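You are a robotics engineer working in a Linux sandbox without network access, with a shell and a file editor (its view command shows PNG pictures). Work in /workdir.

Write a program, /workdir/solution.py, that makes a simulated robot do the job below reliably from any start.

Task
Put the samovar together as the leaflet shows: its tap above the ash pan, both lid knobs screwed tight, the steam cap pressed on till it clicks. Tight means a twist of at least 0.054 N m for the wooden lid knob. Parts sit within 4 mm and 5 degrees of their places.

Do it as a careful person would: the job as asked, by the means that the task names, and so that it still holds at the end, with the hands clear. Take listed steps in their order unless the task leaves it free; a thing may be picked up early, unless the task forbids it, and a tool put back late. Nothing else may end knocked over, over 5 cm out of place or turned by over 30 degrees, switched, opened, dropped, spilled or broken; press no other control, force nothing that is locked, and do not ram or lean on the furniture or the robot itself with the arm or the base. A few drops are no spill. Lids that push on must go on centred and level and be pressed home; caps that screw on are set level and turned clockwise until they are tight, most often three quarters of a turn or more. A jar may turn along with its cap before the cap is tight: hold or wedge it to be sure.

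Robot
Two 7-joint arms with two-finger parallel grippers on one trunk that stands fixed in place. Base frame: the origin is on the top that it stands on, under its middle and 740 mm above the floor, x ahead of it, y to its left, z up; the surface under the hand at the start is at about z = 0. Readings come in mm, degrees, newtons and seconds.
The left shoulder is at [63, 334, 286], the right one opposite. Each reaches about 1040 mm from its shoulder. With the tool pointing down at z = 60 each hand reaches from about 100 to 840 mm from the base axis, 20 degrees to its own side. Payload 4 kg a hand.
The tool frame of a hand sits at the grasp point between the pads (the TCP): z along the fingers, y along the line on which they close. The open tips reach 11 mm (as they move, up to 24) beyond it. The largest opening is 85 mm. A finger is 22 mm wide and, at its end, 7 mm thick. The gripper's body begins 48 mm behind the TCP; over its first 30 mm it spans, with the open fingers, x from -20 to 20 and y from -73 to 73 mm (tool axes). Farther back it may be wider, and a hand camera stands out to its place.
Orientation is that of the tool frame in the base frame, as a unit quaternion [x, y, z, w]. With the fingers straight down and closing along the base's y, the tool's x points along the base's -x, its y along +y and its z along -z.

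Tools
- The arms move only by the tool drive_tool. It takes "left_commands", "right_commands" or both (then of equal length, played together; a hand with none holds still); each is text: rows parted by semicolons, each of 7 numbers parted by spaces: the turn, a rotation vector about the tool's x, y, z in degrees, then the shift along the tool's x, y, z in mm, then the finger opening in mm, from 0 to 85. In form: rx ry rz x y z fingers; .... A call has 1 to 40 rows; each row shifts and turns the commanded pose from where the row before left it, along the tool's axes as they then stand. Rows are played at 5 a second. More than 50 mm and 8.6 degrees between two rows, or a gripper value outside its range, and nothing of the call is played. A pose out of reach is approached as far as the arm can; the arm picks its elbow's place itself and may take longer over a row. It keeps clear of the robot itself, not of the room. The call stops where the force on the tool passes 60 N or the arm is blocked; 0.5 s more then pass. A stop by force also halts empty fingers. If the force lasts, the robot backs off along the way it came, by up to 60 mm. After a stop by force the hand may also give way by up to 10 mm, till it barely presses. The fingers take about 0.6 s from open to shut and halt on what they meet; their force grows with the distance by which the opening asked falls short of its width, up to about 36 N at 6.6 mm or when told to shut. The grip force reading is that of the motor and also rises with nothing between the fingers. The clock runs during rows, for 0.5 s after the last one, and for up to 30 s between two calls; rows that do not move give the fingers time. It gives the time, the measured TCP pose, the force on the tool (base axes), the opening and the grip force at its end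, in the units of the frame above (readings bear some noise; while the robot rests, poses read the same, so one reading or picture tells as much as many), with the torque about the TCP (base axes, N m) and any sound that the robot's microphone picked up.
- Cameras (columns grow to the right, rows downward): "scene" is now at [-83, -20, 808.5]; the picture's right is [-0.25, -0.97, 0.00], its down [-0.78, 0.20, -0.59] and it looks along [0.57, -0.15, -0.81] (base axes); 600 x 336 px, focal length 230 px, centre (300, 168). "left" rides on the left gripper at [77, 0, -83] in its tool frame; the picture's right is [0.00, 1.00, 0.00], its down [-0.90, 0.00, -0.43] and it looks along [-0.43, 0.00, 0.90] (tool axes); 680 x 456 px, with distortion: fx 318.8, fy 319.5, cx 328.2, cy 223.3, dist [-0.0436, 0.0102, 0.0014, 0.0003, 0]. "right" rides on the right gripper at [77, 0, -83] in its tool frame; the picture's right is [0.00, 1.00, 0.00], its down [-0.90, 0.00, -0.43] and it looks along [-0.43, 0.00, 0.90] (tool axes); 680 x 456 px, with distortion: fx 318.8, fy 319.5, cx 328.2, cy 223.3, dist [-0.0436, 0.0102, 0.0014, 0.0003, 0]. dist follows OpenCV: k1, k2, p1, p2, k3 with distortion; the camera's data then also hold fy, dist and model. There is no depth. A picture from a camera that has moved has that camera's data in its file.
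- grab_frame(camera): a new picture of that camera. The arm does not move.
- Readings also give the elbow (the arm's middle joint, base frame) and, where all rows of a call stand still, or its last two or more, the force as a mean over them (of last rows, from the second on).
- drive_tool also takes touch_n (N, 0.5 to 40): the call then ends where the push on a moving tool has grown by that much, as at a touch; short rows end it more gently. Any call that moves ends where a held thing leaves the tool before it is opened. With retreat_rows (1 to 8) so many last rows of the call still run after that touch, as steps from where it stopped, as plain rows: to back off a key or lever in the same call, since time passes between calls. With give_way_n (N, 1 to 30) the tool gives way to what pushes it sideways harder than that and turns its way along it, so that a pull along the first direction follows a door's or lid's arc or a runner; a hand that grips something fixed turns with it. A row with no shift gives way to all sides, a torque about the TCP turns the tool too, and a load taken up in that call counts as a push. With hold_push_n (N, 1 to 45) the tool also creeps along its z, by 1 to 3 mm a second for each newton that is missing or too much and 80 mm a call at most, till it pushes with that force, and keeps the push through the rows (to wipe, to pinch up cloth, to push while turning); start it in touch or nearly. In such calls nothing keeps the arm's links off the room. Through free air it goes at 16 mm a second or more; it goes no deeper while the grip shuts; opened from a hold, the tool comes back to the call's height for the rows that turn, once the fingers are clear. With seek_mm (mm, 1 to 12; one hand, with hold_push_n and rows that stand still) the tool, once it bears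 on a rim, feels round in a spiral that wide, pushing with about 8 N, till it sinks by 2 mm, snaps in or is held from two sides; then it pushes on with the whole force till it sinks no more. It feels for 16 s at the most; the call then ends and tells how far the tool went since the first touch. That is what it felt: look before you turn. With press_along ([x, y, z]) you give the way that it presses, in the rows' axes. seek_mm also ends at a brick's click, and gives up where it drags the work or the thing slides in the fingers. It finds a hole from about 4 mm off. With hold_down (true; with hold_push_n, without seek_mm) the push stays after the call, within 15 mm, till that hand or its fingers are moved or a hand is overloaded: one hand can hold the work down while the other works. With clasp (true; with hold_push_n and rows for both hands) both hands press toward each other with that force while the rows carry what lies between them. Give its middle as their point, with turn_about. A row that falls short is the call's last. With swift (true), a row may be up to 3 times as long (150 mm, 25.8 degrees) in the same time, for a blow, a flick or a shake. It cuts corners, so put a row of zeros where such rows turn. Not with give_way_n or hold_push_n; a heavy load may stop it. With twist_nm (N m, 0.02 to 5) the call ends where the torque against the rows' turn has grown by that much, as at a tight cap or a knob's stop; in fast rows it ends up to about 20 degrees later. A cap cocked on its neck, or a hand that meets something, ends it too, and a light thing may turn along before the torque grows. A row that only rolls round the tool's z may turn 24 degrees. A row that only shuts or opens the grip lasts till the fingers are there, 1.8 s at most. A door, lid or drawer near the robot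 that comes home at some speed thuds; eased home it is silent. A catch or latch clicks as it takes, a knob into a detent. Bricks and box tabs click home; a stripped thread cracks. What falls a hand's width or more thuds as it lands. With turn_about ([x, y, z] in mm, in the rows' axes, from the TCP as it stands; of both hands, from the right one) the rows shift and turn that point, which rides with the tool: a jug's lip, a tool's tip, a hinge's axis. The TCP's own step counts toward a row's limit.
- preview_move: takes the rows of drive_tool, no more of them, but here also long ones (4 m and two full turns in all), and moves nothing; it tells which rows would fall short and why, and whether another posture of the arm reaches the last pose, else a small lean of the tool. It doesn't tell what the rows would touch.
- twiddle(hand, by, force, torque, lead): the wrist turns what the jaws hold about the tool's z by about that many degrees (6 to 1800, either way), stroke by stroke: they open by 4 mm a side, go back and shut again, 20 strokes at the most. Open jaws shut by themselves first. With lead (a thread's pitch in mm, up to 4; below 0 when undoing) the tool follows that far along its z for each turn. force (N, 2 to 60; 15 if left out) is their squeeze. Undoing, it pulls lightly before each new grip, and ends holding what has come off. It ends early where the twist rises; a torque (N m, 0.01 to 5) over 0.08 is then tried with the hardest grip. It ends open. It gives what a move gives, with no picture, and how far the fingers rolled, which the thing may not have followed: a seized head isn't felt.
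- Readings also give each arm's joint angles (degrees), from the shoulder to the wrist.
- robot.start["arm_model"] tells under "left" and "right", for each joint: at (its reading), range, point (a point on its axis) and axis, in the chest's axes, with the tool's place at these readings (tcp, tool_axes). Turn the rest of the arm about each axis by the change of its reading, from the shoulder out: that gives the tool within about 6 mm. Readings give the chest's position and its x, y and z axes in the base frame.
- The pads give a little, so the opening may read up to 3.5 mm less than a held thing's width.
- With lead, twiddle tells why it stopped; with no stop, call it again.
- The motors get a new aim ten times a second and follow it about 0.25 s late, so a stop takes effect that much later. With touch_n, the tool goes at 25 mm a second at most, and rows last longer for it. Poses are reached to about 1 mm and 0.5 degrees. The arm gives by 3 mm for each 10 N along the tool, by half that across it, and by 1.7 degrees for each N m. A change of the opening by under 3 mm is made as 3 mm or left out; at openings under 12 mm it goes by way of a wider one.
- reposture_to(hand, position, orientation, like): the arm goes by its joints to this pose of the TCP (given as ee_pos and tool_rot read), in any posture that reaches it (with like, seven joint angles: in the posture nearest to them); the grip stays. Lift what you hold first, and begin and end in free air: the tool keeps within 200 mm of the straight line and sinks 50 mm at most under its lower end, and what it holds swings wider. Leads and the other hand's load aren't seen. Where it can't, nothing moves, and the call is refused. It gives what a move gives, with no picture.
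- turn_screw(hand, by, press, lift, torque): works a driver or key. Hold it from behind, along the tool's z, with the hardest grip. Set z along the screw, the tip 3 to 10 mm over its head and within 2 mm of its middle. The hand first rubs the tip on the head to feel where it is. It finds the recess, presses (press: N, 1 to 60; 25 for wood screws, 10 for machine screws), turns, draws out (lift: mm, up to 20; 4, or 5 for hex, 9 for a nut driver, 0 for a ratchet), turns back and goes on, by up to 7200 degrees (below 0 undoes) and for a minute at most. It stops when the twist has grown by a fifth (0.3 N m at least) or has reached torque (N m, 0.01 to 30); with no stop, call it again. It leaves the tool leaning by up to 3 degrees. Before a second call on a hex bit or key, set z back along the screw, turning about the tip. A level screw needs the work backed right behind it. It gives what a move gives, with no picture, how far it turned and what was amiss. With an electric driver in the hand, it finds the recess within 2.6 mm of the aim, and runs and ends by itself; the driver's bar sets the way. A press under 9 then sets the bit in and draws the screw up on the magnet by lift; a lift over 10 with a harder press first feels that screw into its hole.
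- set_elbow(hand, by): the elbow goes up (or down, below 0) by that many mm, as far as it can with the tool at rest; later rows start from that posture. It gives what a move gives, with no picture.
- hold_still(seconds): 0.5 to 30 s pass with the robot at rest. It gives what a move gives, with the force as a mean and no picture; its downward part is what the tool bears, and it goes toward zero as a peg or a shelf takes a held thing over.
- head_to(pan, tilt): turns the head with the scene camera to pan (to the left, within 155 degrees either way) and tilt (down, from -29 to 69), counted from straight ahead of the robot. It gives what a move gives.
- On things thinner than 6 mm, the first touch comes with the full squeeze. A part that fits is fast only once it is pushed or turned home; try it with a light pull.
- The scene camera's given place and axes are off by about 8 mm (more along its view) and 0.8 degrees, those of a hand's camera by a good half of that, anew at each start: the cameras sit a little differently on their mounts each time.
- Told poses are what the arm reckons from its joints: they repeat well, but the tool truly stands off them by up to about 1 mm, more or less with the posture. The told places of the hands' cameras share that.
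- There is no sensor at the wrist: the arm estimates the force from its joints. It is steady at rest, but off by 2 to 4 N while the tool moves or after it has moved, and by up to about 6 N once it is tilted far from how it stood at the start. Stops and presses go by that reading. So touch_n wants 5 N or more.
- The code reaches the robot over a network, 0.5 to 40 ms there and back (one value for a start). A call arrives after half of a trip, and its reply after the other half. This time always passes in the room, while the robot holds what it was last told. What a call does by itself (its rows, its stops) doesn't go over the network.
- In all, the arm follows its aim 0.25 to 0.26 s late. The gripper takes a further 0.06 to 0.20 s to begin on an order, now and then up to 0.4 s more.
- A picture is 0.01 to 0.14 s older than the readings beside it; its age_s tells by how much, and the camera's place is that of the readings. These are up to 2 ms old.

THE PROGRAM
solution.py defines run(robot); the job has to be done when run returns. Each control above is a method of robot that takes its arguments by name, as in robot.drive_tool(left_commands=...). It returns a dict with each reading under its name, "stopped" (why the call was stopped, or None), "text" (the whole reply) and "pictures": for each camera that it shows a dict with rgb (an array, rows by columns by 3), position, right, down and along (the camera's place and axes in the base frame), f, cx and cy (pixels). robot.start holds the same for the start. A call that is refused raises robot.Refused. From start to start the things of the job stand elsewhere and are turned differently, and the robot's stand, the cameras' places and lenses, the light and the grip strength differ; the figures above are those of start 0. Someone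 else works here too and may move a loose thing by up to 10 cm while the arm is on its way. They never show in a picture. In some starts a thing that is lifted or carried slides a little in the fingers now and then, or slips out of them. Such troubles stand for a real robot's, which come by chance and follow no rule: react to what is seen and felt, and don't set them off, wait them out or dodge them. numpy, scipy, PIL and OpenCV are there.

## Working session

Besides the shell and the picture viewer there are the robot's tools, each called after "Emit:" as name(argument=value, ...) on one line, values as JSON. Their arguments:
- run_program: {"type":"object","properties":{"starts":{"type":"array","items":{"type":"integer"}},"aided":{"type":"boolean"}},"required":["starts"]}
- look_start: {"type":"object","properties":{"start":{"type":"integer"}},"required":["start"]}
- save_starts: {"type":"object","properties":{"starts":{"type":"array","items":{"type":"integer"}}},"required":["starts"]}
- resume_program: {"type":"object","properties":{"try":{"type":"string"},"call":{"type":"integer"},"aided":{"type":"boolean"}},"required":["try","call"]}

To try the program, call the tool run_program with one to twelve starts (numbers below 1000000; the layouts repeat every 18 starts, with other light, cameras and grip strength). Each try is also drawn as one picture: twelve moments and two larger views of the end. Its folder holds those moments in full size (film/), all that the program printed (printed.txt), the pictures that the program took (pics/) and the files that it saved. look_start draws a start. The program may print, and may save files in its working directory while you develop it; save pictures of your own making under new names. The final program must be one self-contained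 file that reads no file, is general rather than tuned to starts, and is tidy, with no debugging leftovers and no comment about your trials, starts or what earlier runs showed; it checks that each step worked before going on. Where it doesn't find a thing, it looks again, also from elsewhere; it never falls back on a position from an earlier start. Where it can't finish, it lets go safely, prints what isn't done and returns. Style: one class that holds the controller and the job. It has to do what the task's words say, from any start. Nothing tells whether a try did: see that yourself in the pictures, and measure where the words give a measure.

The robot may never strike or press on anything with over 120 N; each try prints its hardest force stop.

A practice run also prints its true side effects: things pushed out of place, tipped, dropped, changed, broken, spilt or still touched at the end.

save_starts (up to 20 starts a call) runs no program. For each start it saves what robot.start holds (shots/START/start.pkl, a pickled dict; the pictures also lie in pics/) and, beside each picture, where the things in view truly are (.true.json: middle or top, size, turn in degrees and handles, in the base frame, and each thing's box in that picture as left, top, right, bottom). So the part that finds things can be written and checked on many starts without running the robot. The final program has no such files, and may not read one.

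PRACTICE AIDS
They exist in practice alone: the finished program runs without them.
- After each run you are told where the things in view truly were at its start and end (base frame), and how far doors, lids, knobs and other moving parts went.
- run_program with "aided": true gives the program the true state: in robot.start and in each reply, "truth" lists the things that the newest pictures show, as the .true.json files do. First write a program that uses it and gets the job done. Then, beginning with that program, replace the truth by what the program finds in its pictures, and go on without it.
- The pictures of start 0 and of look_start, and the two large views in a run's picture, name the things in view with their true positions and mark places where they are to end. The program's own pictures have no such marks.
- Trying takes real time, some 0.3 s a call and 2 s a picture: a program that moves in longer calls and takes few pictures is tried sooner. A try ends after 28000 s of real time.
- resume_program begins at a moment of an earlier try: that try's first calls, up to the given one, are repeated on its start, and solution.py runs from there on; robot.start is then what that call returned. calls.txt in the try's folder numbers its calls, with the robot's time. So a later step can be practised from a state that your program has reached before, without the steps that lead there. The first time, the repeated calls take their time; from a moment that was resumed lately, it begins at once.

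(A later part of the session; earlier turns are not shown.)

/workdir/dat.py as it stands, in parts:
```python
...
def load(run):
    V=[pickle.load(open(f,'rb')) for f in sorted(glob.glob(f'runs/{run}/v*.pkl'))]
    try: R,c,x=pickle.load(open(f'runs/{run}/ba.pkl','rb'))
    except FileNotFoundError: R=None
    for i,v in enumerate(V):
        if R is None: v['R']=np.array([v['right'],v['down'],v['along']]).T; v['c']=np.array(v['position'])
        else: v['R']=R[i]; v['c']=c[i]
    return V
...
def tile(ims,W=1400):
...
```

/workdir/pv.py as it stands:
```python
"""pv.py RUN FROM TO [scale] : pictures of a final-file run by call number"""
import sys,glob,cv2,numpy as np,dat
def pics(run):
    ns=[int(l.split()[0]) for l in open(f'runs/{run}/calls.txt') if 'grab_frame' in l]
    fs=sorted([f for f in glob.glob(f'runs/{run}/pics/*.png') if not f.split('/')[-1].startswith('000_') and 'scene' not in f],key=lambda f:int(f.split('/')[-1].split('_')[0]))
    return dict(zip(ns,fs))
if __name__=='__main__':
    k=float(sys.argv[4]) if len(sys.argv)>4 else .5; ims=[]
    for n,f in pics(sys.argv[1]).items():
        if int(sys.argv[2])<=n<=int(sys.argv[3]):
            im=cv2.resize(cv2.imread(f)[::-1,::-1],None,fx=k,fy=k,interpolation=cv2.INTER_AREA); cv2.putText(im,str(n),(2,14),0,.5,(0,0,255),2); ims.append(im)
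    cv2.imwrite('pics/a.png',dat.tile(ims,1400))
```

View /workdir/runs/055_start386/film.png

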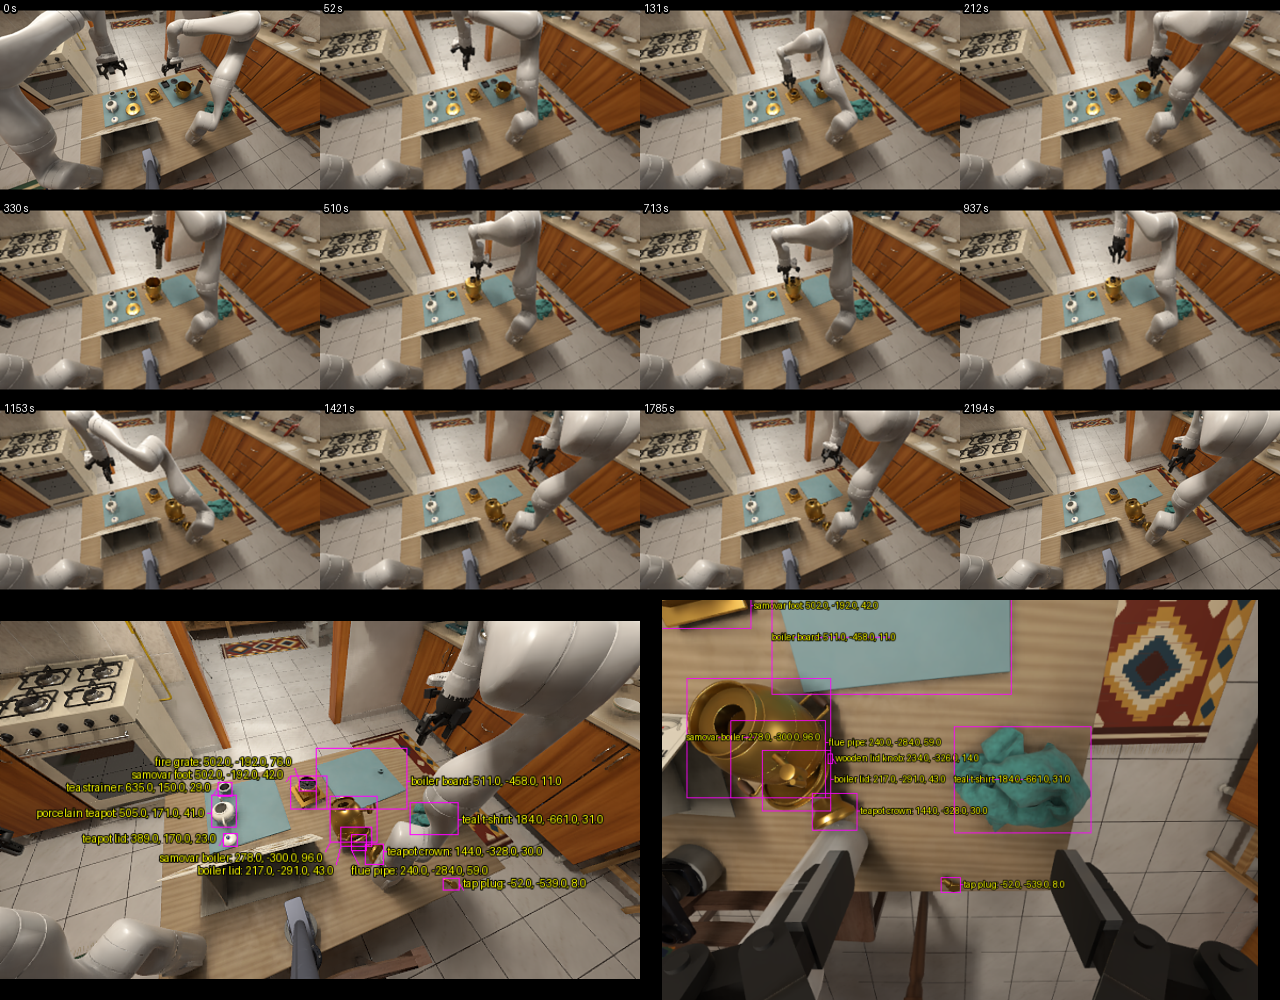

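```bash
cd /workdir && cat src/e_steps.py && grep -n "    def " src/f_job.py
```

```text
# ---------------------------------------------------------------- the leaflet's steps

ALL_ROUND = tuple(range(0, 360, 30))
TENTHS = tuple(range(0, 360, 36))
HALVES = (0, 180)


def step(name, base, seat, depth, grips, alike=(0,), **more):
    """A part's seat on its base, how deep it goes in, its grips, and the turns that leave it looking alike.

    It may also have a way in other than downward, a height at which it rests proud until it is fastened, a choice of
    spins at its seat, a firmer push, another aim beyond its seat or short of it, another slack to slide in the fingers,
    another way left at which it may be let go, play on its seat, and a place where one finger nudges it round.
    """
    usual = dict(kind=name, way=-UP, proud=0.0, spins=alike, push=5, beyond=4.5, slack=16, short=depth / 2, play=0,
                 nudges=[])
    return Record(name=name, base=base, seat=np.array(seat), depth=depth, grips=grips, alike=alike, **{**usual, **more})


def varied(record, **changes):
    return Record(**{**vars(record), **changes})


def pinches(at, width, bite, yaws=(0,), leans=(0, -10, 10, -20, 20), roll=0, spare=14, about=(0,), cost=0):
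    """Grips as tool poses in the part's frame, with the finger tips a bite beyond the point that they pinch.

    A part that is held by its middle is a little nearer to the camera's side than its outline suggests.
    """
    return [Record(pose=upright((0, 0, 0), turn) @ pointing_down(at, yaw, lean, roll if yaw < 180 else -roll)
                   @ frame(UP * (bite - finger_reach(width))), width=width, cost=cost + abs(lean) / 4,
                   pinch=frame(UP * (finger_reach(width) - bite), (0, -lean, 0)),
                   bias=frame((0 if any(at[:2]) else 0.7, 0, 0)), lengthwise=False,
                   opening=min(width + spare, 85), release=min(width + spare - 6, 85))
            for turn in about for yaw in yaws for lean in leans]


STEPS = [
    step('ash pan', 'foot', (0, -19.3, 20), 69, way=np.array([0.0, 1.0, 0.0]),
         grips=[*pinches((0, -41, 13), 15.8, 7, [90], (-10, -15, -20)),
                *pinches((0, -41, 13), 15.8, 7, [270], (10, 15, 20))], beyond=-24, slack=10, short=39),
    step('grate', 'foot', (0, 0, 62.5), 21.5, pinches((0, 0, 20), 14, 12), TENTHS, slack=18),
    step('boiler', 'foot', (0, 0, 72.3), 12, pinches((0, 60.6, 115), 3, 20, HALVES, (0, -10, 10), roll=8, spare=28,
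                                                     about=(0, 45, 135, 180, 225, 315)),
         spins=(1,), beyond=-5, slack=30, short=7.5,
         nudges=pinches((0, -120, 28), 8.5, 8, [90], (-10, -20), spare=20)),
    step('tap plug', 'boiler', (0, -95, 28.7), 21.3, pinches((0, 0, 38), 27.8, 7, [90]), HALVES, beyond=-1.5),
    step('flue pipe', 'boiler', (0, 0, 19.7), 13, pinches((0, 0, 138), 41.8, 13), ALL_ROUND, slack=24),
    step('lid', 'boiler', (0, 0, 118), 43, pinches((0, 0, 16), 49.6, 2.5, range(45, 360, 90), [0]), slack=4,
         short=3.3),
    step('steam cap', 'lid', (0, 44, 12.5), 7, pinches((0, 0, 9), 15.8, 5), ALL_ROUND,
         proud=2.2, spins=(90, 270), push=12, beyond=6.6, slack=9, short=2.4),
    *[step(side + ' knob', 'lid', (x, 0, 12.5), 9, pinches((0, 0, 16), 20.8, 8, leans=[0]), ALL_ROUND,
           kind='knob', proud=4.2, spins=HALVES, push=12, beyond=6.6, short=2.4)
      for side, x in (('left', -47), ('right', 47))],
    step('crown', 'flue pipe', (0, 0, 135.8), 14, pinches((0, 0, 36), 76.6, 9), ALL_ROUND),
    step('teapot', 'crown', (0, 0, 33.7), 7, play=0.8, slack=36,
         grips=[*pinches((55.5, 0, 35), 8, 14, [0], (0, -10, 10)), *pinches((55.5, 0, 35), 8, 14, [180], [0], cost=8)]),
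    step('strainer', 'teapot', (0, 0, 34.3), 31.7, pinches((0, 0, 37), 53.8, 4), ALL_ROUND, play=0.6),
    step('teapot lid', 'strainer', (0, 0, 34.3), 6.3, pinches((0, 0, 24), 13.4, 5.5), ALL_ROUND, slack=8, play=0.8),
]

PAN, GRATE, BOILER, PLUG, PIPE, LID = STEPS[:6]
PAN_FRONT, PAN_KNOB = (0, -25.4, 13), (0, -46.8, 14)
# Tool poses in the ash pan's frame at which the shut fingers touch its knob; most of them fit under the boiler.
POKES = [pointing_down(PAN_KNOB, 180 + 90 * side, side * lean, roll)
         @ frame((-11 * side, 0, 4 - lean / 20 - finger_reach(0))) for side in (-1, 1)
         for lean, roll in [*product((5, 15, 25), (-58, -54, 0, 54, 58)), *product((62, 66), (-15, 0, 15))]]

FOOT = step('foot', 'foot', (0, 0, 0), 0, pinches((0, 39, 83), 5, 14, HALVES, (0, -10, 10), spare=20,
                                                  about=range(0, 360, 45)))


# Where else a part can be pinched: the point, the width there, the yaws and the roll of the closing line,
# and the turns about the part's axis at which the same holds.
SITES = {'ash pan': [((0, -41, 13), 15.8, (90, 270), roll, (0,)) for roll in (0, 90)]
         + [((0, 10, 11), 58.4, (90, 270), 0, (0,))],
         'tap plug': [((0, 0, 42), 5.2, (0,), 0, HALVES), ((0, 0, 38), 27.8, (90,), 0, HALVES),
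                      ((0, 0, 19.5), 16.8, (0,), 0, ALL_ROUND)],
         'boiler': [((0, 60, 119), 5, HALVES, 8, ALL_ROUND)],
         'lid': [((0, 0, 19.5), 49.6, (0,), 0, ALL_ROUND), ((0, 21.7, 19.5), 6, HALVES, 0, ALL_ROUND)],
         'teapot': [((x, 0, 38), width, HALVES, 0, (0,)) for x, width in ((66, 8), (-61, 11))],
         **{kind: [((0, 0, z), width, (0,), 0, ALL_ROUND) for z, width in sites] for kind, sites in {
             'grate': [(20, 14), (2.3, 72.6)], 'flue pipe': [(z, 41.8) for z in (110, 138, 75, 38)],
             'steam cap': [(9.5, 15.8)], 'knob': [(16, 20.8)], 'crown': [(36, 76.6), (7, 49.2)],
             'strainer': [(36.2, 53.8), (15, 44.5)], 'teapot lid': [(24, 13.4), (7, 52)]}.items()}}
SITES['steam cap'].append(((0, 0, 8.7), 17.3, (0,), 90, (0,)))
SITES['knob'].append(((0, 0, 12.8), 25.6, (0,), 90, (0,)))


@lru_cache(maxsize=None)
def all_grips(kind):
    return [varied(grip, cost=rank, bias=np.eye(4)) for rank, (at, width, yaws, roll, about) in enumerate(SITES[kind])
            for grip in pinches(at, width, 6, yaws, range(-165, 181, 15), roll, 12, about)]


def leaves_room(points, grip):
    """Whether a part's points, given in the tool frame, lie where neither the fingers nor the palm go."""
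    x, y, z = np.abs(points[:, 0]), np.abs(points[:, 1]), finger_reach(grip.width) - points[:, 2]
    fingers = (x < 11) & (z > 0) & (y > grip.width / 2 + 1.8) & (y < grip.opening / 2 + 15)
    return not (fingers | (z > 40) & (x < 21 + 1.2 * (z - 40)) & (y < 80)).any()


def salvage(step, pose, goal):
    """The step with all grips that a part allows as it rests now, for bringing it to rest like the goal."""
    grips, floor = [], floor_under(step.kind, pose)
    for grip in all_grips(step.kind):
        tool = pose @ grip.pose
        slant, slope = 180 - tilt_of(tool), abs(tool[2, 1])
        if slant < 70 and slope < 0.75:
            rise = max(0, floor + 1.5 - carry(tool, finger_tips(grip.width) + finger_tips(grip.opening))[:, 2].min())
            held = inverse(pose) @ raised(tool, rise)
            points, up = carry(inverse(held), body_of(step.kind).skin), unit(tool[2, :3] * [1, 0, 1])
            if rise < 7 and leaves_room(points, grip):
                lengthwise = not all(leaves_room(points - up * far, grip) for far in (8, 16, 26, 38))
                grips.append(varied(grip, pose=held, lengthwise=lengthwise,
                                    cost=grip.cost + rise / 2 + slant / 20 + 20 * slope))
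    any_spin = tilt_of(goal) < 1 or len(step.alike) > 2
    return varied(step, grips=grips, alike=(0,), spins=ALL_ROUND if any_spin else (0,))


def approach(step, grip, pose):
    """From the grip on a part to where the hand is well clear of it: upward, or along the fingers if need be."""
    tool = pose @ grip.pose
    height = carry(pose, body_of(step.kind).rows[:, :3])[:, 2].max() + 45 - tool[2, 3]
    way = -tool[:3, 2] if grip.lengthwise else unit(UP - tool[:3, 1] * tool[2, 1])
    return way * max(height, 12 - step.depth * step.way[2])


def shifts_to(lead):
    return 20 * UP, 40 * UP, lead / 2, lead
37:    def __init__(self, robot):
56:    def tool(self, hand):
61:    def drive(self, hand, steps, **options):
77:    def glide(self, hand, goal, pace=25.0, **options):
85:    def jaws(self, hand, opening):
90:    def roll(self, hand, angle):
96:    def known(self, *ignored):
101:    def obstacles(self, *ignored):
106:    def hand_points(self, hand, pose):
113:    def room_at(self, hand, angles, obstacles, enough=40):
120:    def first_free(self, hand, poses, room):
129:    def sidestep(self, hand, pose, least):
133:        def room(start, end):
146:    def postures_out(self, hand, angles):
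153:    def way_to(self, hand, goal, rises=(9, 9), least=8, climb=higher_postures):
166:        def is_clear(a, b, room, growth):
178:    def follow(self, hand, way, goal):
186:    def travel(self, hand, goal):
193:    def carry_low(self, hand, goal):
204:    def reposture(self, hand, pose, angles, halvings=2):
220:    def park(self, hand):
225:    def rise_to(self, height):
231:    def make_way_for(self, hand):
236:    def look(self, hand):
248:    def look_all_round(self, hand, spot):
268:    def look_at(self, hand, point, away, sides, lean):
280:    def look_from(self, hand, part, sides, lean):
286:    def scenery(self, *ignored):
289:    def measure(self, part, views, leeway, reach):
303:    def place(self, part, pose):
311:    def note_seated(self, part, pose):
314:    def calibrate(self, hand, views):
330:    def search(self, parts, views, bar=1.0):
358:    def examine(self, part):
384:    def tour(self, stations):
391:    def survey(self):
409:    def find_again(self, part):
427:    def find_samovar_again(self):
452:    def review(self):
474:    def gauge_pan(self, views):
484:    def lose(self, part, reason):
489:    def miss(self, part):
495:    def nearest_hand(self, spot):
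499:    def sides_of_foot(self):
502:    def find_front(self):
507:        def contrast(side, views):
525:    def stack(self):
528:    def stack_top(self):
531:    def goal_of(self, step):
538:    def option(self, hand, pose, opening, obstacles, shifts, floor):
554:    def plan(self, step, start, goal, lead):
581:    def way_of(self, step):
584:    def lead_of(self, step):
591:    def reach_for(self, plan):
613:    def take(self, plan):
639:    def feel_load(self):
645:    def follow_load(self, view, *searches):
658:    def see_load(self, view):
673:    def lift(self):
684:    def check_hold(self):
693:    def seat_of(self, step, spin):
697:    def bring(self, step, spin):
730:    def insert(self, step, spin):
754:    def let_go(self):
759:    def withdraw(self, hand):
769:    def set_down(self, spot):
786:    def slide_home(self, hand, point):
793:    def screw_tight(self, hand):
811:    def press_home(self, hand, part):
827:    def twist(self, step, pose):
833:    def misfit(self, step, pose):
838:    def inspect(self, step, views):
855:    def confirm(self, step, views):
870:    def join(self, step):
877:    def free_spots(self, part):
884:    def spot_for_load(self):
891:    def plan_move(self, step, start, spot, above=0):
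899:    def move_to(self, spot, plan):
904:    def pass_on(self, step):
914:    def lay_down(self, step, spots):
929:    def plan_standing(self, step, pose, spot):
932:    def make_room(self, part):
945:    def return_foot(self):
954:    def stand_up(self, step):
967:    def assemble(self, step):
1002:    def put_on(self, step):
1026:    def steps_left(self):
1029:    def do_next_step(self):
1034:    def is_aloft(self, step):
1038:    def take_off(self, step):
1051:    def is_crooked(self, step):
1058:    def turn_about(self, hand, axis, angle):
1062:    def turn_back(self, step):
1086:    def pan_gap(self):
1091:    def push_pan_back(self):
1112:    def square_up(self):
1120:    def recover(self):
1130:    def locate(self, step):
1144:    def persist(self, name, action):
1160:    def build(self):
1179:    def finish(self):
1189:    def run(self):
```

```bash
cd /workdir && sed -n 446,545p runs/055_start386/calls.txt | cut -c1-160 | awk '{printf "%s | ", $0} NR%4==0{print ""}'; python pv.py 055_start386 447 530 0.4
```

```text
446 929.4 s twiddle | 447 930.7 s drive_tool | 448 932.2 s drive_tool | 449 933.4 s drive_tool | 
450 933.4 s grab_frame | 451 936.7 s reposture_to | 452 937.9 s reposture_to | 453 938.6 s drive_tool | 
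454 938.6 s grab_frame | 455 941.2 s drive_tool | 456 943.5 s reposture_to | 457 944.7 s reposture_to | 
458 945.5 s drive_tool | 459 945.5 s grab_frame | 460 948.5 s reposture_to | 461 949.6 s drive_tool | 
462 949.6 s grab_frame | 463 950.9 s drive_tool | 464 953.2 s drive_tool | 465 954.8 s drive_tool | 
466 954.9 s grab_frame | 467 956.2 s drive_tool | 468 957.3 s drive_tool | 469 958.8 s drive_tool | 
470 960.2 s drive_tool | 471 962.6 s drive_tool | 472 964.5 s reposture_to | 473 965.2 s drive_tool | 
474 965.2 s grab_frame | 475 967.8 s drive_tool | 476 970.1 s reposture_to | 477 971.4 s reposture_to | 
478 972.1 s drive_tool | 479 972.1 s grab_frame | 480 975.1 s reposture_to | 481 976.7 s reposture_to | 
482 977.8 s drive_tool | 483 977.8 s grab_frame | 484 979.1 s drive_tool | 485 981.0 s drive_tool | 
486 982.6 s drive_tool | 487 982.7 s grab_frame | 488 984.4 s drive_tool | 489 984.4 s grab_frame | 
490 986.9 s reposture_to | 491 988.1 s reposture_to | 492 988.8 s drive_tool | 493 988.8 s grab_frame | 
494 990.6 s drive_tool | 495 990.6 s grab_frame | 496 992.3 s drive_tool | 497 992.3 s grab_frame | 
498 993.3 s drive_tool | 499 996.7 s drive_tool | 500 996.7 s grab_frame | 501 997.7 s drive_tool | 
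502 999.2 s drive_tool | 503 1000.3 s drive_tool | 504 1000.3 s grab_frame | 505 1002.2 s reposture_to | 
506 1004.6 s reposture_to | 507 1006.4 s drive_tool | 508 1007.5 s reposture_to | 509 1008.2 s drive_tool | 
510 1008.2 s grab_frame | 511 1009.6 s drive_tool | 512 1012.5 s drive_tool | 513 1013.6 s drive_tool | 
514 1013.6 s grab_frame | 515 1015.1 s drive_tool | 516 1015.1 s grab_frame | 517 1017.4 s drive_tool | 
518 1019.0 s reposture_to | 519 1021.9 s reposture_to | 520 1022.6 s drive_tool | 521 1022.6 s grab_frame | 
522 1024.8 s drive_tool | 523 1024.8 s grab_frame | 524 1026.5 s drive_tool | 525 1026.5 s grab_frame | 
526 1027.6 s drive_tool | 527 1030.3 s drive_tool | 528 1030.3 s grab_frame | 529 1032.2 s drive_tool | 
530 1033.5 s reposture_to | 531 1036.9 s reposture_to | 532 1037.6 s drive_tool | 533 1037.6 s grab_frame | 
534 1038.9 s drive_tool | 535 1039.8 s drive_tool | 536 1041.3 s drive_tool | 537 1042.5 s drive_tool | 
538 1043.9 s reposture_to | 539 1044.8 s drive_tool | 540 1044.8 s grab_frame | 541 1046.2 s drive_tool | 
542 1049.1 s drive_tool | 543 1050.0 s drive_tool | 544 1050.0 s grab_frame | 545 1051.4 s drive_tool | 
```

View /workdir/pics/a.png

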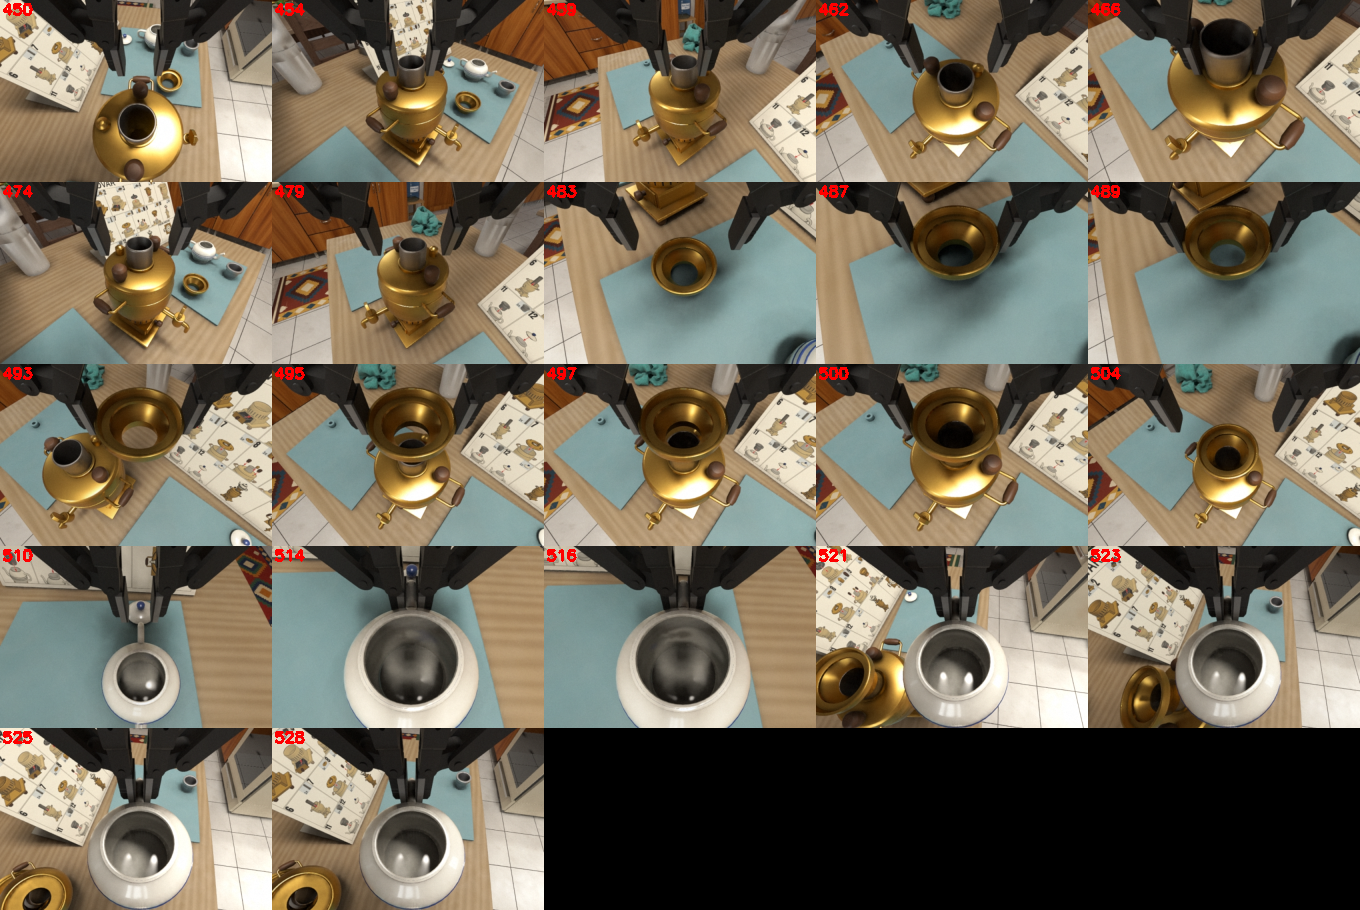

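```bash
cd /workdir && sed -n 525,880p src/f_job.py
```

```text
    def stack(self):
        return [part for part in self.known() if part.seated]

    def stack_top(self):
        return max(part.level + part.body.rows[:, 2].max() for part in self.parts.values() if part.seated)

    def goal_of(self, step):
        """Where a part belongs: on its base, and halfway true to the foot as far as it has play there."""
        base, foot = self.parts[step.base].pose, self.foot.pose
        spot = carry(upright(base[:3, 3], yaw_of(base)), step.seat)
        spot[:2] += np.clip((foot[:2, 3] - spot[:2]) / 2, -step.play, step.play)
        return upright(spot, yaw_of(foot) + yaw_of(inverse(foot) @ base) / 2 * (step.base == 'boiler'))

    def option(self, hand, pose, opening, obstacles, shifts, floor):
        """How awkward it is to reach the pose by way of these shifts (infinite if it can't be); the wrist's angle."""
        room = room_over(floor, pose, opening)
        for shift in (0, *shifts):
            if room >= 2.5:
                points = carry(moved(pose, shift), hand_body(round(opening)).skin[::3])
                room = min(room, obstacles.query(points, distance_upper_bound=room)[0].min())
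        angles, margin = joint_angles(hand, pose) if room >= 2.5 else (None, 0)
        if margin < 4:
            return np.inf, 0
        higher, higher_margin = joint_angles(hand, moved(pose, shifts[-1]))
        margin, room = min(margin, higher_margin), min(room, obstacles.query(arm_at(hand, angles)[1][4:])[0].min() - 75)
        if margin < 4 or room < 2.5 or np.abs(angles - higher).max() > 60:
            return np.inf, 0
        return 40 / room + 40 / min(margin, 25), angles[6]

    def plan(self, step, start, goal, lead):
        """The hand, the grip and the turns of start and goal with which a part is best moved; None if there is none."""
        part, best = self.parts[step.name], Record(cost=np.inf)
        obstacles, floors = self.obstacles(part), [floor_under(step.kind, pose) for pose in (start, goal)]
        wrist_range = 120 if step.kind == 'knob' and goal[2, 3] > 100 else 180
        for grip, hand in product(sorted(step.grips, key=lambda grip: grip.cost), HANDS):
            basic = grip.cost + 4 * (self.tool(hand)[1, 3] * np.sign(SHOULDER[hand][1]) > 500)
            if basic + 8.5 >= best.cost or not self.mounts[hand].known:
                continue
            spins = [spin for spin in step.spins
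                     if room_over(floors[1], turned_by(goal, spin) @ grip.pose, grip.release) >= 2.5]
            picks = []
            for turn in step.alike if spins else ():
                pose, above = turned_by(start, turn) @ grip.pose, approach(step, grip, turned_by(start, turn))
                cost, wrist = self.option(hand, pose, grip.opening, obstacles, shifts_to(above), floors[0])
                repeats = sum(np.abs((pose - tried) / [0.1, 0.1, 0.1, 8]).max() < 1 for tried in part.tried)
                picks.append((turn, cost + 4 ** repeats - 1, wrist))
            drops = [(spin, *self.option(hand, turned_by(goal, spin) @ grip.pose, grip.release, obstacles,
                                         shifts_to(lead), floors[1]))
                     for spin in spins if min(pick[1] for pick in picks) < np.inf]
            for (turn, taking, first), (spin, placing, second) in product(picks, drops):
                rolling = abs(first - self.state[hand + '_joint angles'][6]) + abs(second - first) + abs(second) / 2
                cost = basic + taking + placing + rolling / 150
                if cost < best.cost and abs(second) < wrist_range:
                    best = Record(cost=cost, step=step, hand=hand, grip=grip, turn=turn, spin=spin)
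        return best if best.cost < np.inf else None

    def way_of(self, step):
        return self.goal_of(step)[:3, :3] @ step.way

    def lead_of(self, step):
        """From a part's seat to where it hovers clear of the samovar."""
        back = self.way_of(step) * (step.depth + 5) * (step.way[2] == 0)
        return UP * (self.stack_top() + 22 - self.parts[step.name].level) - back

    # ------------------------------------------------------------ taking

    def reach_for(self, plan):
        """Go over the part, make sure of its place, and bring the open fingers to either side of it."""
        part, hand, grip = self.parts[plan.step.name], plan.hand, plan.grip
        part.pose = turned_by(part.pose, plan.turn)
        above = approach(plan.step, grip, part.pose)
        self.make_way_for(hand)
        self.opening[hand] = grip.opening
        part.tried.append(part.pose @ grip.pose)
        self.travel(hand, moved(part.pose @ grip.pose, above))
        found = self.measure(part, [self.look(hand)], ON_ITS_LEVEL, 12)
        if not found.sure:
            self.miss(part)
        shift, spin = distance(part.pose, found.pose), yaw_of(inverse(part.pose) @ found.pose)
        least = wrap(spin, 360 / len(plan.step.alike)) if part.marks else spin
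        self.place(part, turned_by(found.pose, least - spin))
        if shift > 6 or abs(least) > 20:
            raise Setback('it stands a little differently than was thought')
        self.glide(hand, moved(part.pose @ grip.pose, above - 15 * unit(above)), 6)
        if self.glide(hand, part.pose @ grip.pose, 5, touch_n=8):
            part.fumbles += 1
            raise Setback('the fingers met something')

    def take(self, plan):
        """Grip the part, and note how it sits in the fingers."""
        part, step, hand, grip = self.parts[plan.step.name], plan.step, plan.hand, plan.grip
        self.reach_for(plan)
        width = self.jaws(hand, 0)
        view, pose = self.look(hand), part.pose
        if part.marks and np.linalg.norm(grip.pose[:2, 3]) < 20:
            pose = likeliest([view], part.marks, pose, dict(yaw=(10, 1)), self.scenery(), pose)
        found = fit([track(part.body, pose, [1, 2, 0.2, 1, 0.3, 3], view.tool)], [view], self.scenery(part), FINE)
        as_wide = max(grip.width - 4.5, grip.width / 2) < width < grip.width + 2.5
        if not as_wide or found.score < 0.2 and found.seen > 10:
            self.jaws(hand, grip.opening)
            part.fumbles += 1
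            if width < grip.width - 6:
                self.miss(part)
            raise Setback('the grip is not as it should be')
        in_hand = inverse(view.tool) @ found.pose
        self.held = Record(part=part, step=step, hand=hand, grip=grip, width=width, seen=True, score=np.inf,
                           pose=grip.bias @ in_hand, shown=in_hand, first=in_hand, origin=None)
        shown = self.follow_load(view, (0, dict(z=(3, 1))))
        self.held.shown = self.held.first = inverse(view.tool) @ shown.pose
        self.held.score = shown.score
        in_holder = part.kind == HOLSTERED and tilt_of(found.pose) < 45
        if carry(found.pose, part.body.rough)[:, 2].min() < BOARD + 6 and not in_holder:
            self.held.origin = found.pose

    def feel_load(self):
        held = self.held
        if held and self.state[held.hand + '_width'] < min(held.width - 2, held.width / 2):
            self.let_go()
            self.lose(held.part, 'it slipped out of the fingers')

    def follow_load(self, view, *searches):
        """Fit the load to a view where it was, and where it may have slid or swung to if it no longer fits there."""
        held, others = self.held, self.scenery()
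        body, before, pinch = held.part.body, view.tool @ held.shown, view.tool @ held.grip.pinch
        stayed = fit([track(body, before, SLIDING, pinch)], [view], others, FINE)
        if stayed.score > 0.9 * held.score:
            return stayed
        starts = [likeliest([view], body, moved(before, pinch[:3, 2] * out), spans, others, pinch)
                  for out, spans in searches]
        slid = max((fit([track(body, start, SLIDING, pinch)], [view], others, FINE)
                    for start in (*starts, view.tool @ held.first)), key=lambda found: found.score)
        return slid if (slid.score - stayed.score - 0.04) * min(slid.seen, stayed.seen) > 2 else stayed

    def see_load(self, view):
        """Keep up with a part that has slid or swung in the fingers."""
        self.feel_load()
        held = self.held
        along = held.step.slack / 2 - 4, dict(z=(held.step.slack / 2 + 4, 1), pitch=(27, 1.5))
        found = self.follow_load(view, along, (0, dict(x=(6, 1), pitch=(3, 1.5))))
        shown = inverse(view.tool) @ found.pose
        change = shown @ inverse(held.shown)
        at_pinch = inverse(held.grip.pinch) @ change @ held.grip.pinch
        credible = found.score > (0.72 if found.seen > 100 else 0.85) * held.score
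        if credible and (np.linalg.norm(at_pinch[:3, 3]) > 1.5 or tilt_of(at_pinch) > 2.2):
            held.pose, held.shown = change @ held.pose, shown
        held.part.pose, held.seen = view.tool @ held.pose, found.score > 0.5 * held.score
        return found

    def lift(self):
        """Raise the load clear, drawing it out of its recess first if it is in one."""
        hand, step = self.held.hand, self.held.step
        pose, way = self.tool(hand) @ self.held.pose, self.way_of(step)
        left, bottom = distance(pose, self.goal_of(step)), carry(pose, self.held.part.body.rough)[:, 2].min()
        if way[2] == 0 and left < step.depth:
            self.glide(hand, moved(self.aim[hand], -way * (step.depth + 5 - left)), 4)
        height = BOARD + CARRY_HEIGHT - bottom if bottom < BOARD + 6 else max(35, 27 - step.depth * way[2])
        self.glide(hand, raised(self.aim[hand], height), 8)
        self.feel_load()

    def check_hold(self):
        """Make sure that the load has come up with the fingers, rather than slid to their very tips."""
        held = self.held
        self.look(held.hand)
        if distance(held.shown, held.first) > 14:
            raise Setback('it has slid far in the fingers')

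    # ------------------------------------------------------------ placing

    def seat_of(self, step, spin):
        """The part's pose when it has been set on its base."""
        return raised(turned_by(self.goal_of(step), spin), step.proud)

    def bring(self, step, spin):
        """Carry the load to just before its seat, making sure of its base from two sides on the way."""
        held, hand, base = self.held, self.held.hand, self.parts[step.base]
        over_seat = moved(turned_by(self.goal_of(step), spin), self.lead_of(step))
        hover = over_seat @ inverse(held.pose)
        across = unit(hover[:3, 1] * [1, 1, 0])
        off_centre = held.pose[1, 3] if abs(held.pose[1, 3]) > 30 else (self.tool(hand) - hover)[:3, 3] @ across
        across *= np.copysign(55 + 0.55 * np.ptp(held.part.body.rough[:, 0]), off_centre)
        aside = self.first_free(hand, (moved(hover, across * share + UP * more)
                                       for share in (1, 0.7, -1, -0.7) for more in (0, 40, 80)), 15)
        self.carry_low(hand, hover if aside is None else aside)
        self.travel(hand, hover if aside is None else aside)
        views, seen = [self.look(hand)], held.seen
        if not seen:
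            over_seat = raised(over_seat, step.slack)
            self.glide(hand, raised(self.aim[hand], step.slack))
        if self.glide(hand, over_seat @ inverse(held.pose), 20):
            raise Setback('the load met something')
        views.append(self.look(hand))
        found = self.measure(base, views, ON_ITS_LEVEL, 6)
        if not found.sure:
            base.done, base.lost = False, base is self.foot
            raise Setback('its base is not where it was')
        self.note_seated(base, found.pose)
        if tilt_of(held.part.pose) > 15 or not (seen or held.seen):
            raise Setback('it has turned in the fingers')
        back = UP * (step.way[2] == 0) - self.way_of(step) * (step.depth + 5 - step.proud)
        front = moved(self.seat_of(step, spin), back) @ inverse(held.pose)
        if self.aim[hand][2, 3] > front[2, 3] + 30:
            self.glide(hand, raised(front, 20), 10)
        if self.glide(hand, front, 5, touch_n=8):
            raise Setback('the load met something')

    def insert(self, step, spin):
        """Feel the load into its place and tell how much way is left; on a rim, try again where the rim pushed it."""
        held, hand, level = self.held, self.held.hand, step.way[2] == 0
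        seat, way, depth = self.seat_of(step, spin), self.way_of(step), step.depth - step.proud
        sides = np.array([np.cross(way, UP), UP / 2] if level else np.eye(3)[:2])
        lag = ((self.aim[hand] - self.tool(hand)) @ held.pose)[:3, 3]
        lag -= way * (lag @ way)
        pecks, pushed = list(PECKS), np.zeros(2)
        while pecks:
            self.look(hand)
            end = moved(seat, pecks.pop(0) @ sides + lag + 0.9 * UP * level) @ inverse(held.pose)
            self.glide(hand, moved(end, -way * (depth + 2.5)), 4)
            self.glide(hand, moved(end, way * step.beyond), 2 if level else 1.5, touch_n=step.push)
            pushed += sides @ (((self.tool(hand) - self.aim[hand]) @ held.pose)[:3, 3] + lag)
            self.look(hand)
            short = (seat - held.part.pose)[:3, 3] @ way
            if short < -3.5:
                raise Setback('nothing bears it')
            if short < step.short and tilt_of(inverse(seat) @ held.part.pose) < 6:
                return short
            self.glide(hand, moved(self.aim[hand], -way * (depth + 5 - short)), 4)
            pecks.sort(key=lambda offset: round(np.linalg.norm(offset - 1.5 * pushed), 1))
        raise Setback('it does not go in')

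    def let_go(self):
        held, self.held = self.held, None
        self.place(held.part, self.tool(held.hand) @ held.pose)
        self.jaws(held.hand, held.grip.release)

    def withdraw(self, hand):
        """Draw the open fingers off along their length, then rise clear of the things around."""
        self.glide(hand, self.aim[hand] @ frame(-30 * UP), 8)
        aside = self.sidestep(hand, self.aim[hand], 2.5)
        if aside is not self.aim[hand]:
            self.glide(hand, aside, 6, touch_n=8)
        near = [carry(part.pose, part.body.rough)[:, 2].max() for part in self.known()
                if np.linalg.norm((part.pose - self.aim[hand])[:2, 3]) < 110]
        self.glide(hand, raised(self.aim[hand], max(max(near, default=0) + 55 - self.aim[hand][2, 3], 15)), 15)

    def set_down(self, spot):
        """Put the load on a free spot; just so, unless it has swung too far in the fingers for that."""
        held, hand, pose = self.held, self.held.hand, spot
        if self.first_free(hand, [raised(pose, CARRY_HEIGHT) @ inverse(held.pose)], 5) is None:
            pose = spot @ held.grip.pose @ held.pose
            pose = raised(pose, floor_under(held.part.kind, spot) - carry(pose, held.part.body.rough)[:, 2].min())
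        self.travel(hand, raised(pose, CARRY_HEIGHT) @ inverse(held.pose))
        self.look(hand)
        if not self.glide(hand, raised(pose, 9) @ inverse(held.pose), 4, touch_n=8):
            self.glide(hand, raised(pose, -5) @ inverse(held.pose), 1.5, touch_n=5)
        self.feel_load()
        self.let_go()
        held.part.pose = spot
        self.withdraw(hand)

    # ------------------------------------------------------------ fastening

    def slide_home(self, hand, point):
        """Push the ash pan the rest of its way by a point of it: lying loose, it cannot wedge."""
        way, front = self.way_of(PAN), carry(self.goal_of(PAN), point)
        left = ((front - carry(self.tool(hand), finger_tips(self.opening[hand]))) @ way).min()
        self.glide(hand, moved(self.aim[hand], way * (left + 2)), 2, touch_n=10)
        self.glide(hand, moved(self.aim[hand], way * -3))

    def screw_tight(self, hand):
        """Turn the knob between the fingers clockwise, a stroke at a time, until it resists twice running.

        A light squeeze drags the lid round least; a firmer one is used if the knob should long have been tight.
        """
        middle, stops = self.aim[hand], 0
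        for count in range(48):
            if self.glide(hand, turned_by(raised(middle, -min(0.135 * count, 3.2)), -STROKE / 2)):
                raise Setback('the fingers met something')
            self.state = self.robot.twiddle(hand=hand, by=STROKE, force=6 if count < 28 else 15, torque=KNOB_TORQUE,
                                            lead=1.0)
            self.aim[hand] = self.tool(hand)
            stops = stops + 1 if self.state['stopped'] else 0
            if stops == 2:
                self.glide(hand, raised(middle, -3))
                return
        raise Setback('it does not get tight')

    def press_home(self, hand, part):
        """Press the cap with the shut finger tips, ever harder, until it snaps on."""
        tips = part.pose[:3, 3] + UP * (np.ptp(part.body.rows[:, 2]) + finger_reach(0))
        pose = pointing_down(tips, heading_of(self.aim[hand]))
        self.glide(hand, self.aim[hand] @ frame(-25 * UP), 8)
        self.jaws(hand, 0)
        self.glide(hand, raised(pose, 9), 4)
        for force in (16, 28, 40, 40):
            self.glide(hand, raised(pose, 2), 4)
            self.glide(hand, raised(pose, -19), 1, touch_n=force)
            if self.snapped:
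                return
        raise Setback('it does not click')

    # ------------------------------------------------------------ the job

    def twist(self, step, pose):
        """How far a part is turned on its seat, as far as it can be turned and that shows."""
        if step.alike is ALL_ROUND or step.way[2] == 0:
            return 0
        return wrap(yaw_of(pose) - yaw_of(self.goal_of(step)), 360 / len(step.alike))

    def misfit(self, step, pose):
        """How far a part stands off its seat, as a share of what is allowed; a twist is mended on the spot."""
        off = inverse(self.goal_of(step)) @ pose
        return max(np.linalg.norm(off[:3, 3] / ((7, 7, 2.5) if step.proud else 4)), tilt_of(off) / 5)

    def inspect(self, step, views):
        """Find a part on or about its seat, level or askew, from two more sides."""
        part, fits = self.parts[step.name], []
        hand = self.nearest_hand(part.pose[:2, 3])
        side = yaw_of(self.foot.pose) - 90
        self.make_way_for(hand)
        self.note_seated(part, part.pose)
        views, level = views + self.look_from(hand, part, (side - 70, side + 70), -15), part.pose
        for slant in SLANTS:
            pace, rise = 2.5 if fits else 1.5, np.linalg.norm(slant) / 3
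            spans = dict(x=(12.5 + rise / 2, pace), y=(12.5 + rise / 2, pace), z=(10 + rise / 2, pace))
            part.pose = likeliest(views, part.body, moved(level, (2 + rise) * UP, slant), spans, self.scenery(part))
            fits.append(self.measure(part, views, LOOSELY_SEATED, 1.5))
            if fits[0].sure and self.misfit(step, fits[0].pose) < 0.6:
                break
        return max(fits, key=lambda found: found.score * (1.08 if found is fits[0] else 1 - tilt_of(found.pose) / 300))

    def confirm(self, step, views):
        """Check that the part sits as it should; where that is in doubt, look at the whole samovar and then at it."""
        part = self.parts[step.name]
        part.pose = upright(self.goal_of(step)[:3, 3], yaw_of(part.pose))
        found = self.measure(part, views, SEATED, 1.5 + step.proud)
        if not found.sure or self.misfit(step, found.pose) > 0.6 or abs(self.twist(step, found.pose)) > 5:
            self.review()
            found = self.inspect(step, views)
        part.pose, part.seated = found.pose, found.sure and self.misfit(step, found.pose) < ALLOWED
        if not found.sure:
            self.lose(part, 'it is not on its seat')
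        if not part.seated:
            raise Setback('it does not sit right')
        self.note_seated(part, found.pose)

    def join(self, step):
        """Count what is fastened to a part as pieces of it from now on."""
        base, self.parts[step.name].joined = self.parts[step.base], True
        shapes = SHAPES[base.kind]() + [placed(shape.rows, shape.inside, frame(other.seat)) for other in STEPS
                                        if self.parts[other.name].joined for shape in SHAPES[other.kind]()]
        base.body, base.marks = solid(shapes), solid(shapes[1:])

    def free_spots(self, part):
        """The places on the boards that the part itself and the larger ones have left, the nearest first."""
        spots = [upright(other.home[:3, 3], yaw_of(part.pose if tilt_of(part.pose) < 45 else other.home))
                 for other in (*self.stack(), part)
```

```bash
cd /workdir && python - <<'E'
import json,cv2,numpy as np,dat
from pv import pics
P=pics('055_start386'); ims=[]
for n in (504,516,521,523,525):
    f=P[n]; j=json.load(open(f[:-4]+'.json'))
    print(n,f,{k:(np.round(v,3).tolist() if isinstance(v,list) else v) for k,v in j.items() if k in('position','right','down','along','age_s')})
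for n in (504,521,523,525):
    im=cv2.imread(P[n])[::-1,::-1].copy(); cv2.putText(im,str(n),(2,20),0,.7,(0,0,255),2); ims.append(im)
cv2.imwrite('pics/a.png',dat.tile(ims,1400))
E
sed -n 96,235p src/f_job.py; cat offf.py | head -40
```

```text
504 runs/055_start386/pics/556_right.png {'position': [559.2, -143.9, 408.4], 'right': [0.627, -0.779, -0.003], 'down': [-0.705, -0.569, 0.423], 'along': [-0.331, -0.263, -0.906], 'age_s': 0.036}
516 runs/055_start386/pics/568_right.png {'position': [531.0, 170.3, 160.9], 'right': [0.004, -1.0, 0.002], 'down': [-0.902, -0.003, 0.432], 'along': [-0.432, -0.004, -0.902], 'age_s': 0.029}
521 runs/055_start386/pics/573_right.png {'position': [640.0, -191.8, 418.3], 'right': [-0.988, -0.157, -0.002], 'down': [-0.142, 0.886, 0.442], 'along': [-0.068, 0.437, -0.897], 'age_s': 0.019}
523 runs/055_start386/pics/575_right.png {'position': [505.2, -213.7, 418.7], 'right': [-0.988, -0.157, -0.002], 'down': [-0.142, 0.886, 0.442], 'along': [-0.068, 0.437, -0.897], 'age_s': 0.031}
525 runs/055_start386/pics/577_right.png {'position': [503.7, -212.7, 401.5], 'right': [-0.988, -0.157, -0.002], 'down': [-0.142, 0.886, 0.442], 'along': [-0.068, 0.437, -0.897], 'age_s': 0.037}
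    def known(self, *ignored):
        """The separate parts whose places are known, but for the one in hand."""
        return [part for part in self.parts.values() if not part.lost and not part.joined
                and not any(part is other for other in (*ignored, self.held and self.held.part))]

    def obstacles(self, *ignored):
        """A search tree of points on the things around, and on the robot's posts."""
        things = [carry(part.pose, part.body.skin) for part in self.known(*ignored)]
        return cKDTree(np.vstack([self.leaflet, POSTS, *things]), balanced_tree=False)

    def hand_points(self, hand, pose):
        """Points on the hand and on its load."""
        points = hand_body(round(self.state[hand + '_width'])).rough
        if self.held and self.held.hand == hand:
            points = np.vstack([points, carry(self.held.pose, self.held.part.body.rough)])
        return carry(pose, points)

    def room_at(self, hand, angles, obstacles, enough=40):
        """How much room the arm, its hand and their load have at these angles, up to what is enough."""
        pose, links = arm_at(hand, angles)
        points = self.hand_points(hand, pose)
        return min(enough, points[:, 2].min() - 8, obstacles.query(points, distance_upper_bound=enough)[0].min(),
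                   obstacles.query(links[4:], distance_upper_bound=enough + 65)[0].min() - 65)

    def first_free(self, hand, poses, room):
        """The first of the poses that is within reach and leaves that much room, or None."""
        obstacles = self.obstacles()
        for pose in poses:
            angles, margin = joint_angles(hand, pose)
            if margin > 4 and self.room_at(hand, angles, obstacles) >= room:
                return pose
        return None

    def sidestep(self, hand, pose, least):
        """The nearest pose on this level from which the hand and its load can go straight up with that much room."""
        obstacles, points = self.obstacles(), self.hand_points(hand, pose)

        def room(start, end):
            return min(obstacles.query(points + shift, distance_upper_bound=20)[0].min()
                       for shift in spaced(start, end, 6))

        if room(0 * UP, 250 * UP) < least:
            least = min(least, 0.8 * room(0 * UP, UP))
            for far, yaw in product((15, 30, 50, 75, 110), range(0, 360, 20)):
                shift = far * upright((0, 0, 0), yaw)[:3, 0]
                if (room(0 * UP, shift) >= least and room(shift, shift + 250 * UP) > 15
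                        and joint_angles(hand, moved(pose, shift))[1] > 4):
                    return moved(pose, shift)
        return pose

    def postures_out(self, hand, angles):
        """The posture and ever higher ones, after a step to the side if something overhangs it."""
        pose = arm_at(hand, angles)[0]
        aside = self.sidestep(hand, pose, 14)
        postures = higher_postures(hand, angles)
        return postures if aside is pose else [postures[0], *higher_postures(hand, joint_angles(hand, aside)[0])]

    def way_to(self, hand, goal, rises=(9, 9), least=8, climb=higher_postures):
        """Postures that lead to a pose, by way of as few higher ones as the things around allow; None if none do.

        An empty hand keeps the more room the farther it is into a swing, as the arm may stray from it there.
        """
        here, (there, margin) = np.array(self.state[hand + '_joint angles']), joint_angles(hand, goal)
        if margin < 1:
            return None
        obstacles = self.obstacles()
        ample = min(28, 0.7 * self.room_at(hand, here, obstacles), 0.7 * self.room_at(hand, there, obstacles))
        ups, downs = climb(hand, here), climb(hand, there)

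        @lru_cache(maxsize=None)
        def is_clear(a, b, room, growth):
            postures, length = postures_between(a, b), distance(arm_at(hand, a)[0], arm_at(hand, b)[0])
            needs = room + np.minimum(growth * length * (0.5 - np.abs(np.linspace(-0.5, 0.5, len(postures)))), 50)
            return all(self.room_at(hand, angles, obstacles, need) >= need for angles, need in zip(postures, needs))

        ways = [[*ups[:up + 1:max(up * direct, 1)], *between, *downs[down::-max(down * direct, 1)]]
                for up, down in sorted(product(*map(range, rises)), key=sum) for direct in (1, 0)
                for between in wrist_first_or_last(ups[up], downs[down])]
        demands = (ample, 0 if self.held else 0.25), (ample, 0), (min(ample, least), 0)
        return next((way for demand in demands for way in ways
                     if all(is_clear(a, b, *demand) for a, b in zip(way, way[1:]))), None)

    def follow(self, hand, way, goal):
        for before, angles in zip(way, way[1:]):
            if before[:6] == angles[:6]:
                self.roll(hand, angles[6] - before[6])
            else:
                self.reposture(hand, goal if angles is way[-1] else arm_at(hand, angles)[0], angles)
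            self.feel_load()

    def travel(self, hand, goal):
        way = self.way_to(hand, goal) or self.way_to(hand, goal, climb=self.postures_out)
        if way is None:
            raise Setback('there is no clear way')
        self.follow(hand, way, goal)
        self.glide(hand, goal)

    def carry_low(self, hand, goal):
        """Take the load towards a high goal for as far as it can go just over the table, where it can't fall far."""
        back = (self.aim[hand] - goal)[:3, 3]
        for rises, share in product((0, 1), (0, 0.12, 0.24, 0.36, 0.48, 0.6, 0.72)):
            stop = moved(goal, back * [share, share, 1] + 60 * rises * UP)
            useful = np.linalg.norm(back[:2]) * (1 - share) > 50 and stop[2, 3] < goal[2, 3] - 30
            if useful and self.first_free(hand, [raised(stop, 20)], 40) is not None:
                way = self.way_to(hand, stop, (rises + 1, 1), 15)
                if way:
                    return self.follow(hand, way, stop)

    def reposture(self, hand, pose, angles, halvings=2):
        """Go to a posture by the joints; in halves, where the whole swing is refused."""
        try:
            self.state = self.robot.reposture_to(hand=hand, position=pose[:3, 3].tolist(), like=list(angles),
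                                                 orientation=Rotation.from_matrix(pose[:3, :3]).as_quat().tolist())
        except self.robot.Refused:
            if not halvings:
                raise
            halfway = (np.add(self.state[hand + '_joint angles'], angles) / 2).tolist()
            self.reposture(hand, arm_at(hand, halfway)[0], halfway, halvings - 1)
            return self.reposture(hand, pose, angles, halvings - 1)
        self.aim[hand] = self.tool(hand) if self.state['stopped'] else pose
        if self.state['stopped']:
            self.feel_load()
            raise Setback('the arm was stopped')

    def park(self, hand):
        goal = pointing_down((300, 540 * np.sign(SHOULDER[hand][1]), 380), 180)
        if distance(self.tool(hand), goal) > 20:
            self.travel(hand, goal)

    def rise_to(self, height):
        for hand in HANDS:
            poses = [arm_at(hand, angles)[0] for angles in higher_postures(hand, self.state[hand + '_joint angles'])]
            if poses[0][2, 3] < height - 5:
                self.glide(hand, next((pose for pose in poses if pose[2, 3] > height - 5), poses[-1]))

    def make_way_for(self, hand):
        self.park(HANDS[hand == HANDS[0]])

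    # ------------------------------------------------------------ seeing

"""offline views of a final-file run"""
from off import *
import pv, types
CAMROT=np.array([[0,1,0],[-0.903,0,-0.429],[-0.429,0,0.903]]).T
def fviews(run,ns,mount=np.zeros(6),w=85):
    P=pv.pics(run); V={}
    for n in ns:
        if n not in P: continue
        f=P[n]; p=json.load(open(f[:-4]+'.json')); p['rgb']=cv2.imread(f)[...,::-1]
        v=make_view(p,mount_of(mount)); T=np.eye(4); u,_,vt=np.linalg.svd(v.told[:3,:3]@CAMROT.T); T[:3,:3]=u@vt; T[:3,3]=v.told[:3,3]-T[:3,:3]@np.array(CAMERA)
        v.hand='left' if 'left' in f else 'right'; v.tool=T; v.screens=[(hand_body(w),T)]; v.n=n; v.free=free_pixels(v); V[n]=v
    return V
def fasm(run):
    st={}
    for h in HANDS:
        T=pointing_down((300,540*np.sign(SHOULDER[h][1]),380),180)
        st.update({h+'_ee_pos':T[:3,3],h+'_tool_rot':Rotation.from_matrix(T[:3,:3]).as_quat(),h+'_joint angles':list(joint_angles(h,T)[0]),h+'_width':85.})
    a=SamovarAssembler(types.SimpleNamespace(start=st,Refused=KeyError))
    V=list(fviews(run,sorted(pv.pics(run))[:16]).values())
    a.rise_to=lambda h:None; a.tour=lambda s:iter([V]*4); a.survey(); del a.tour; a.front_known=True
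    return a
```

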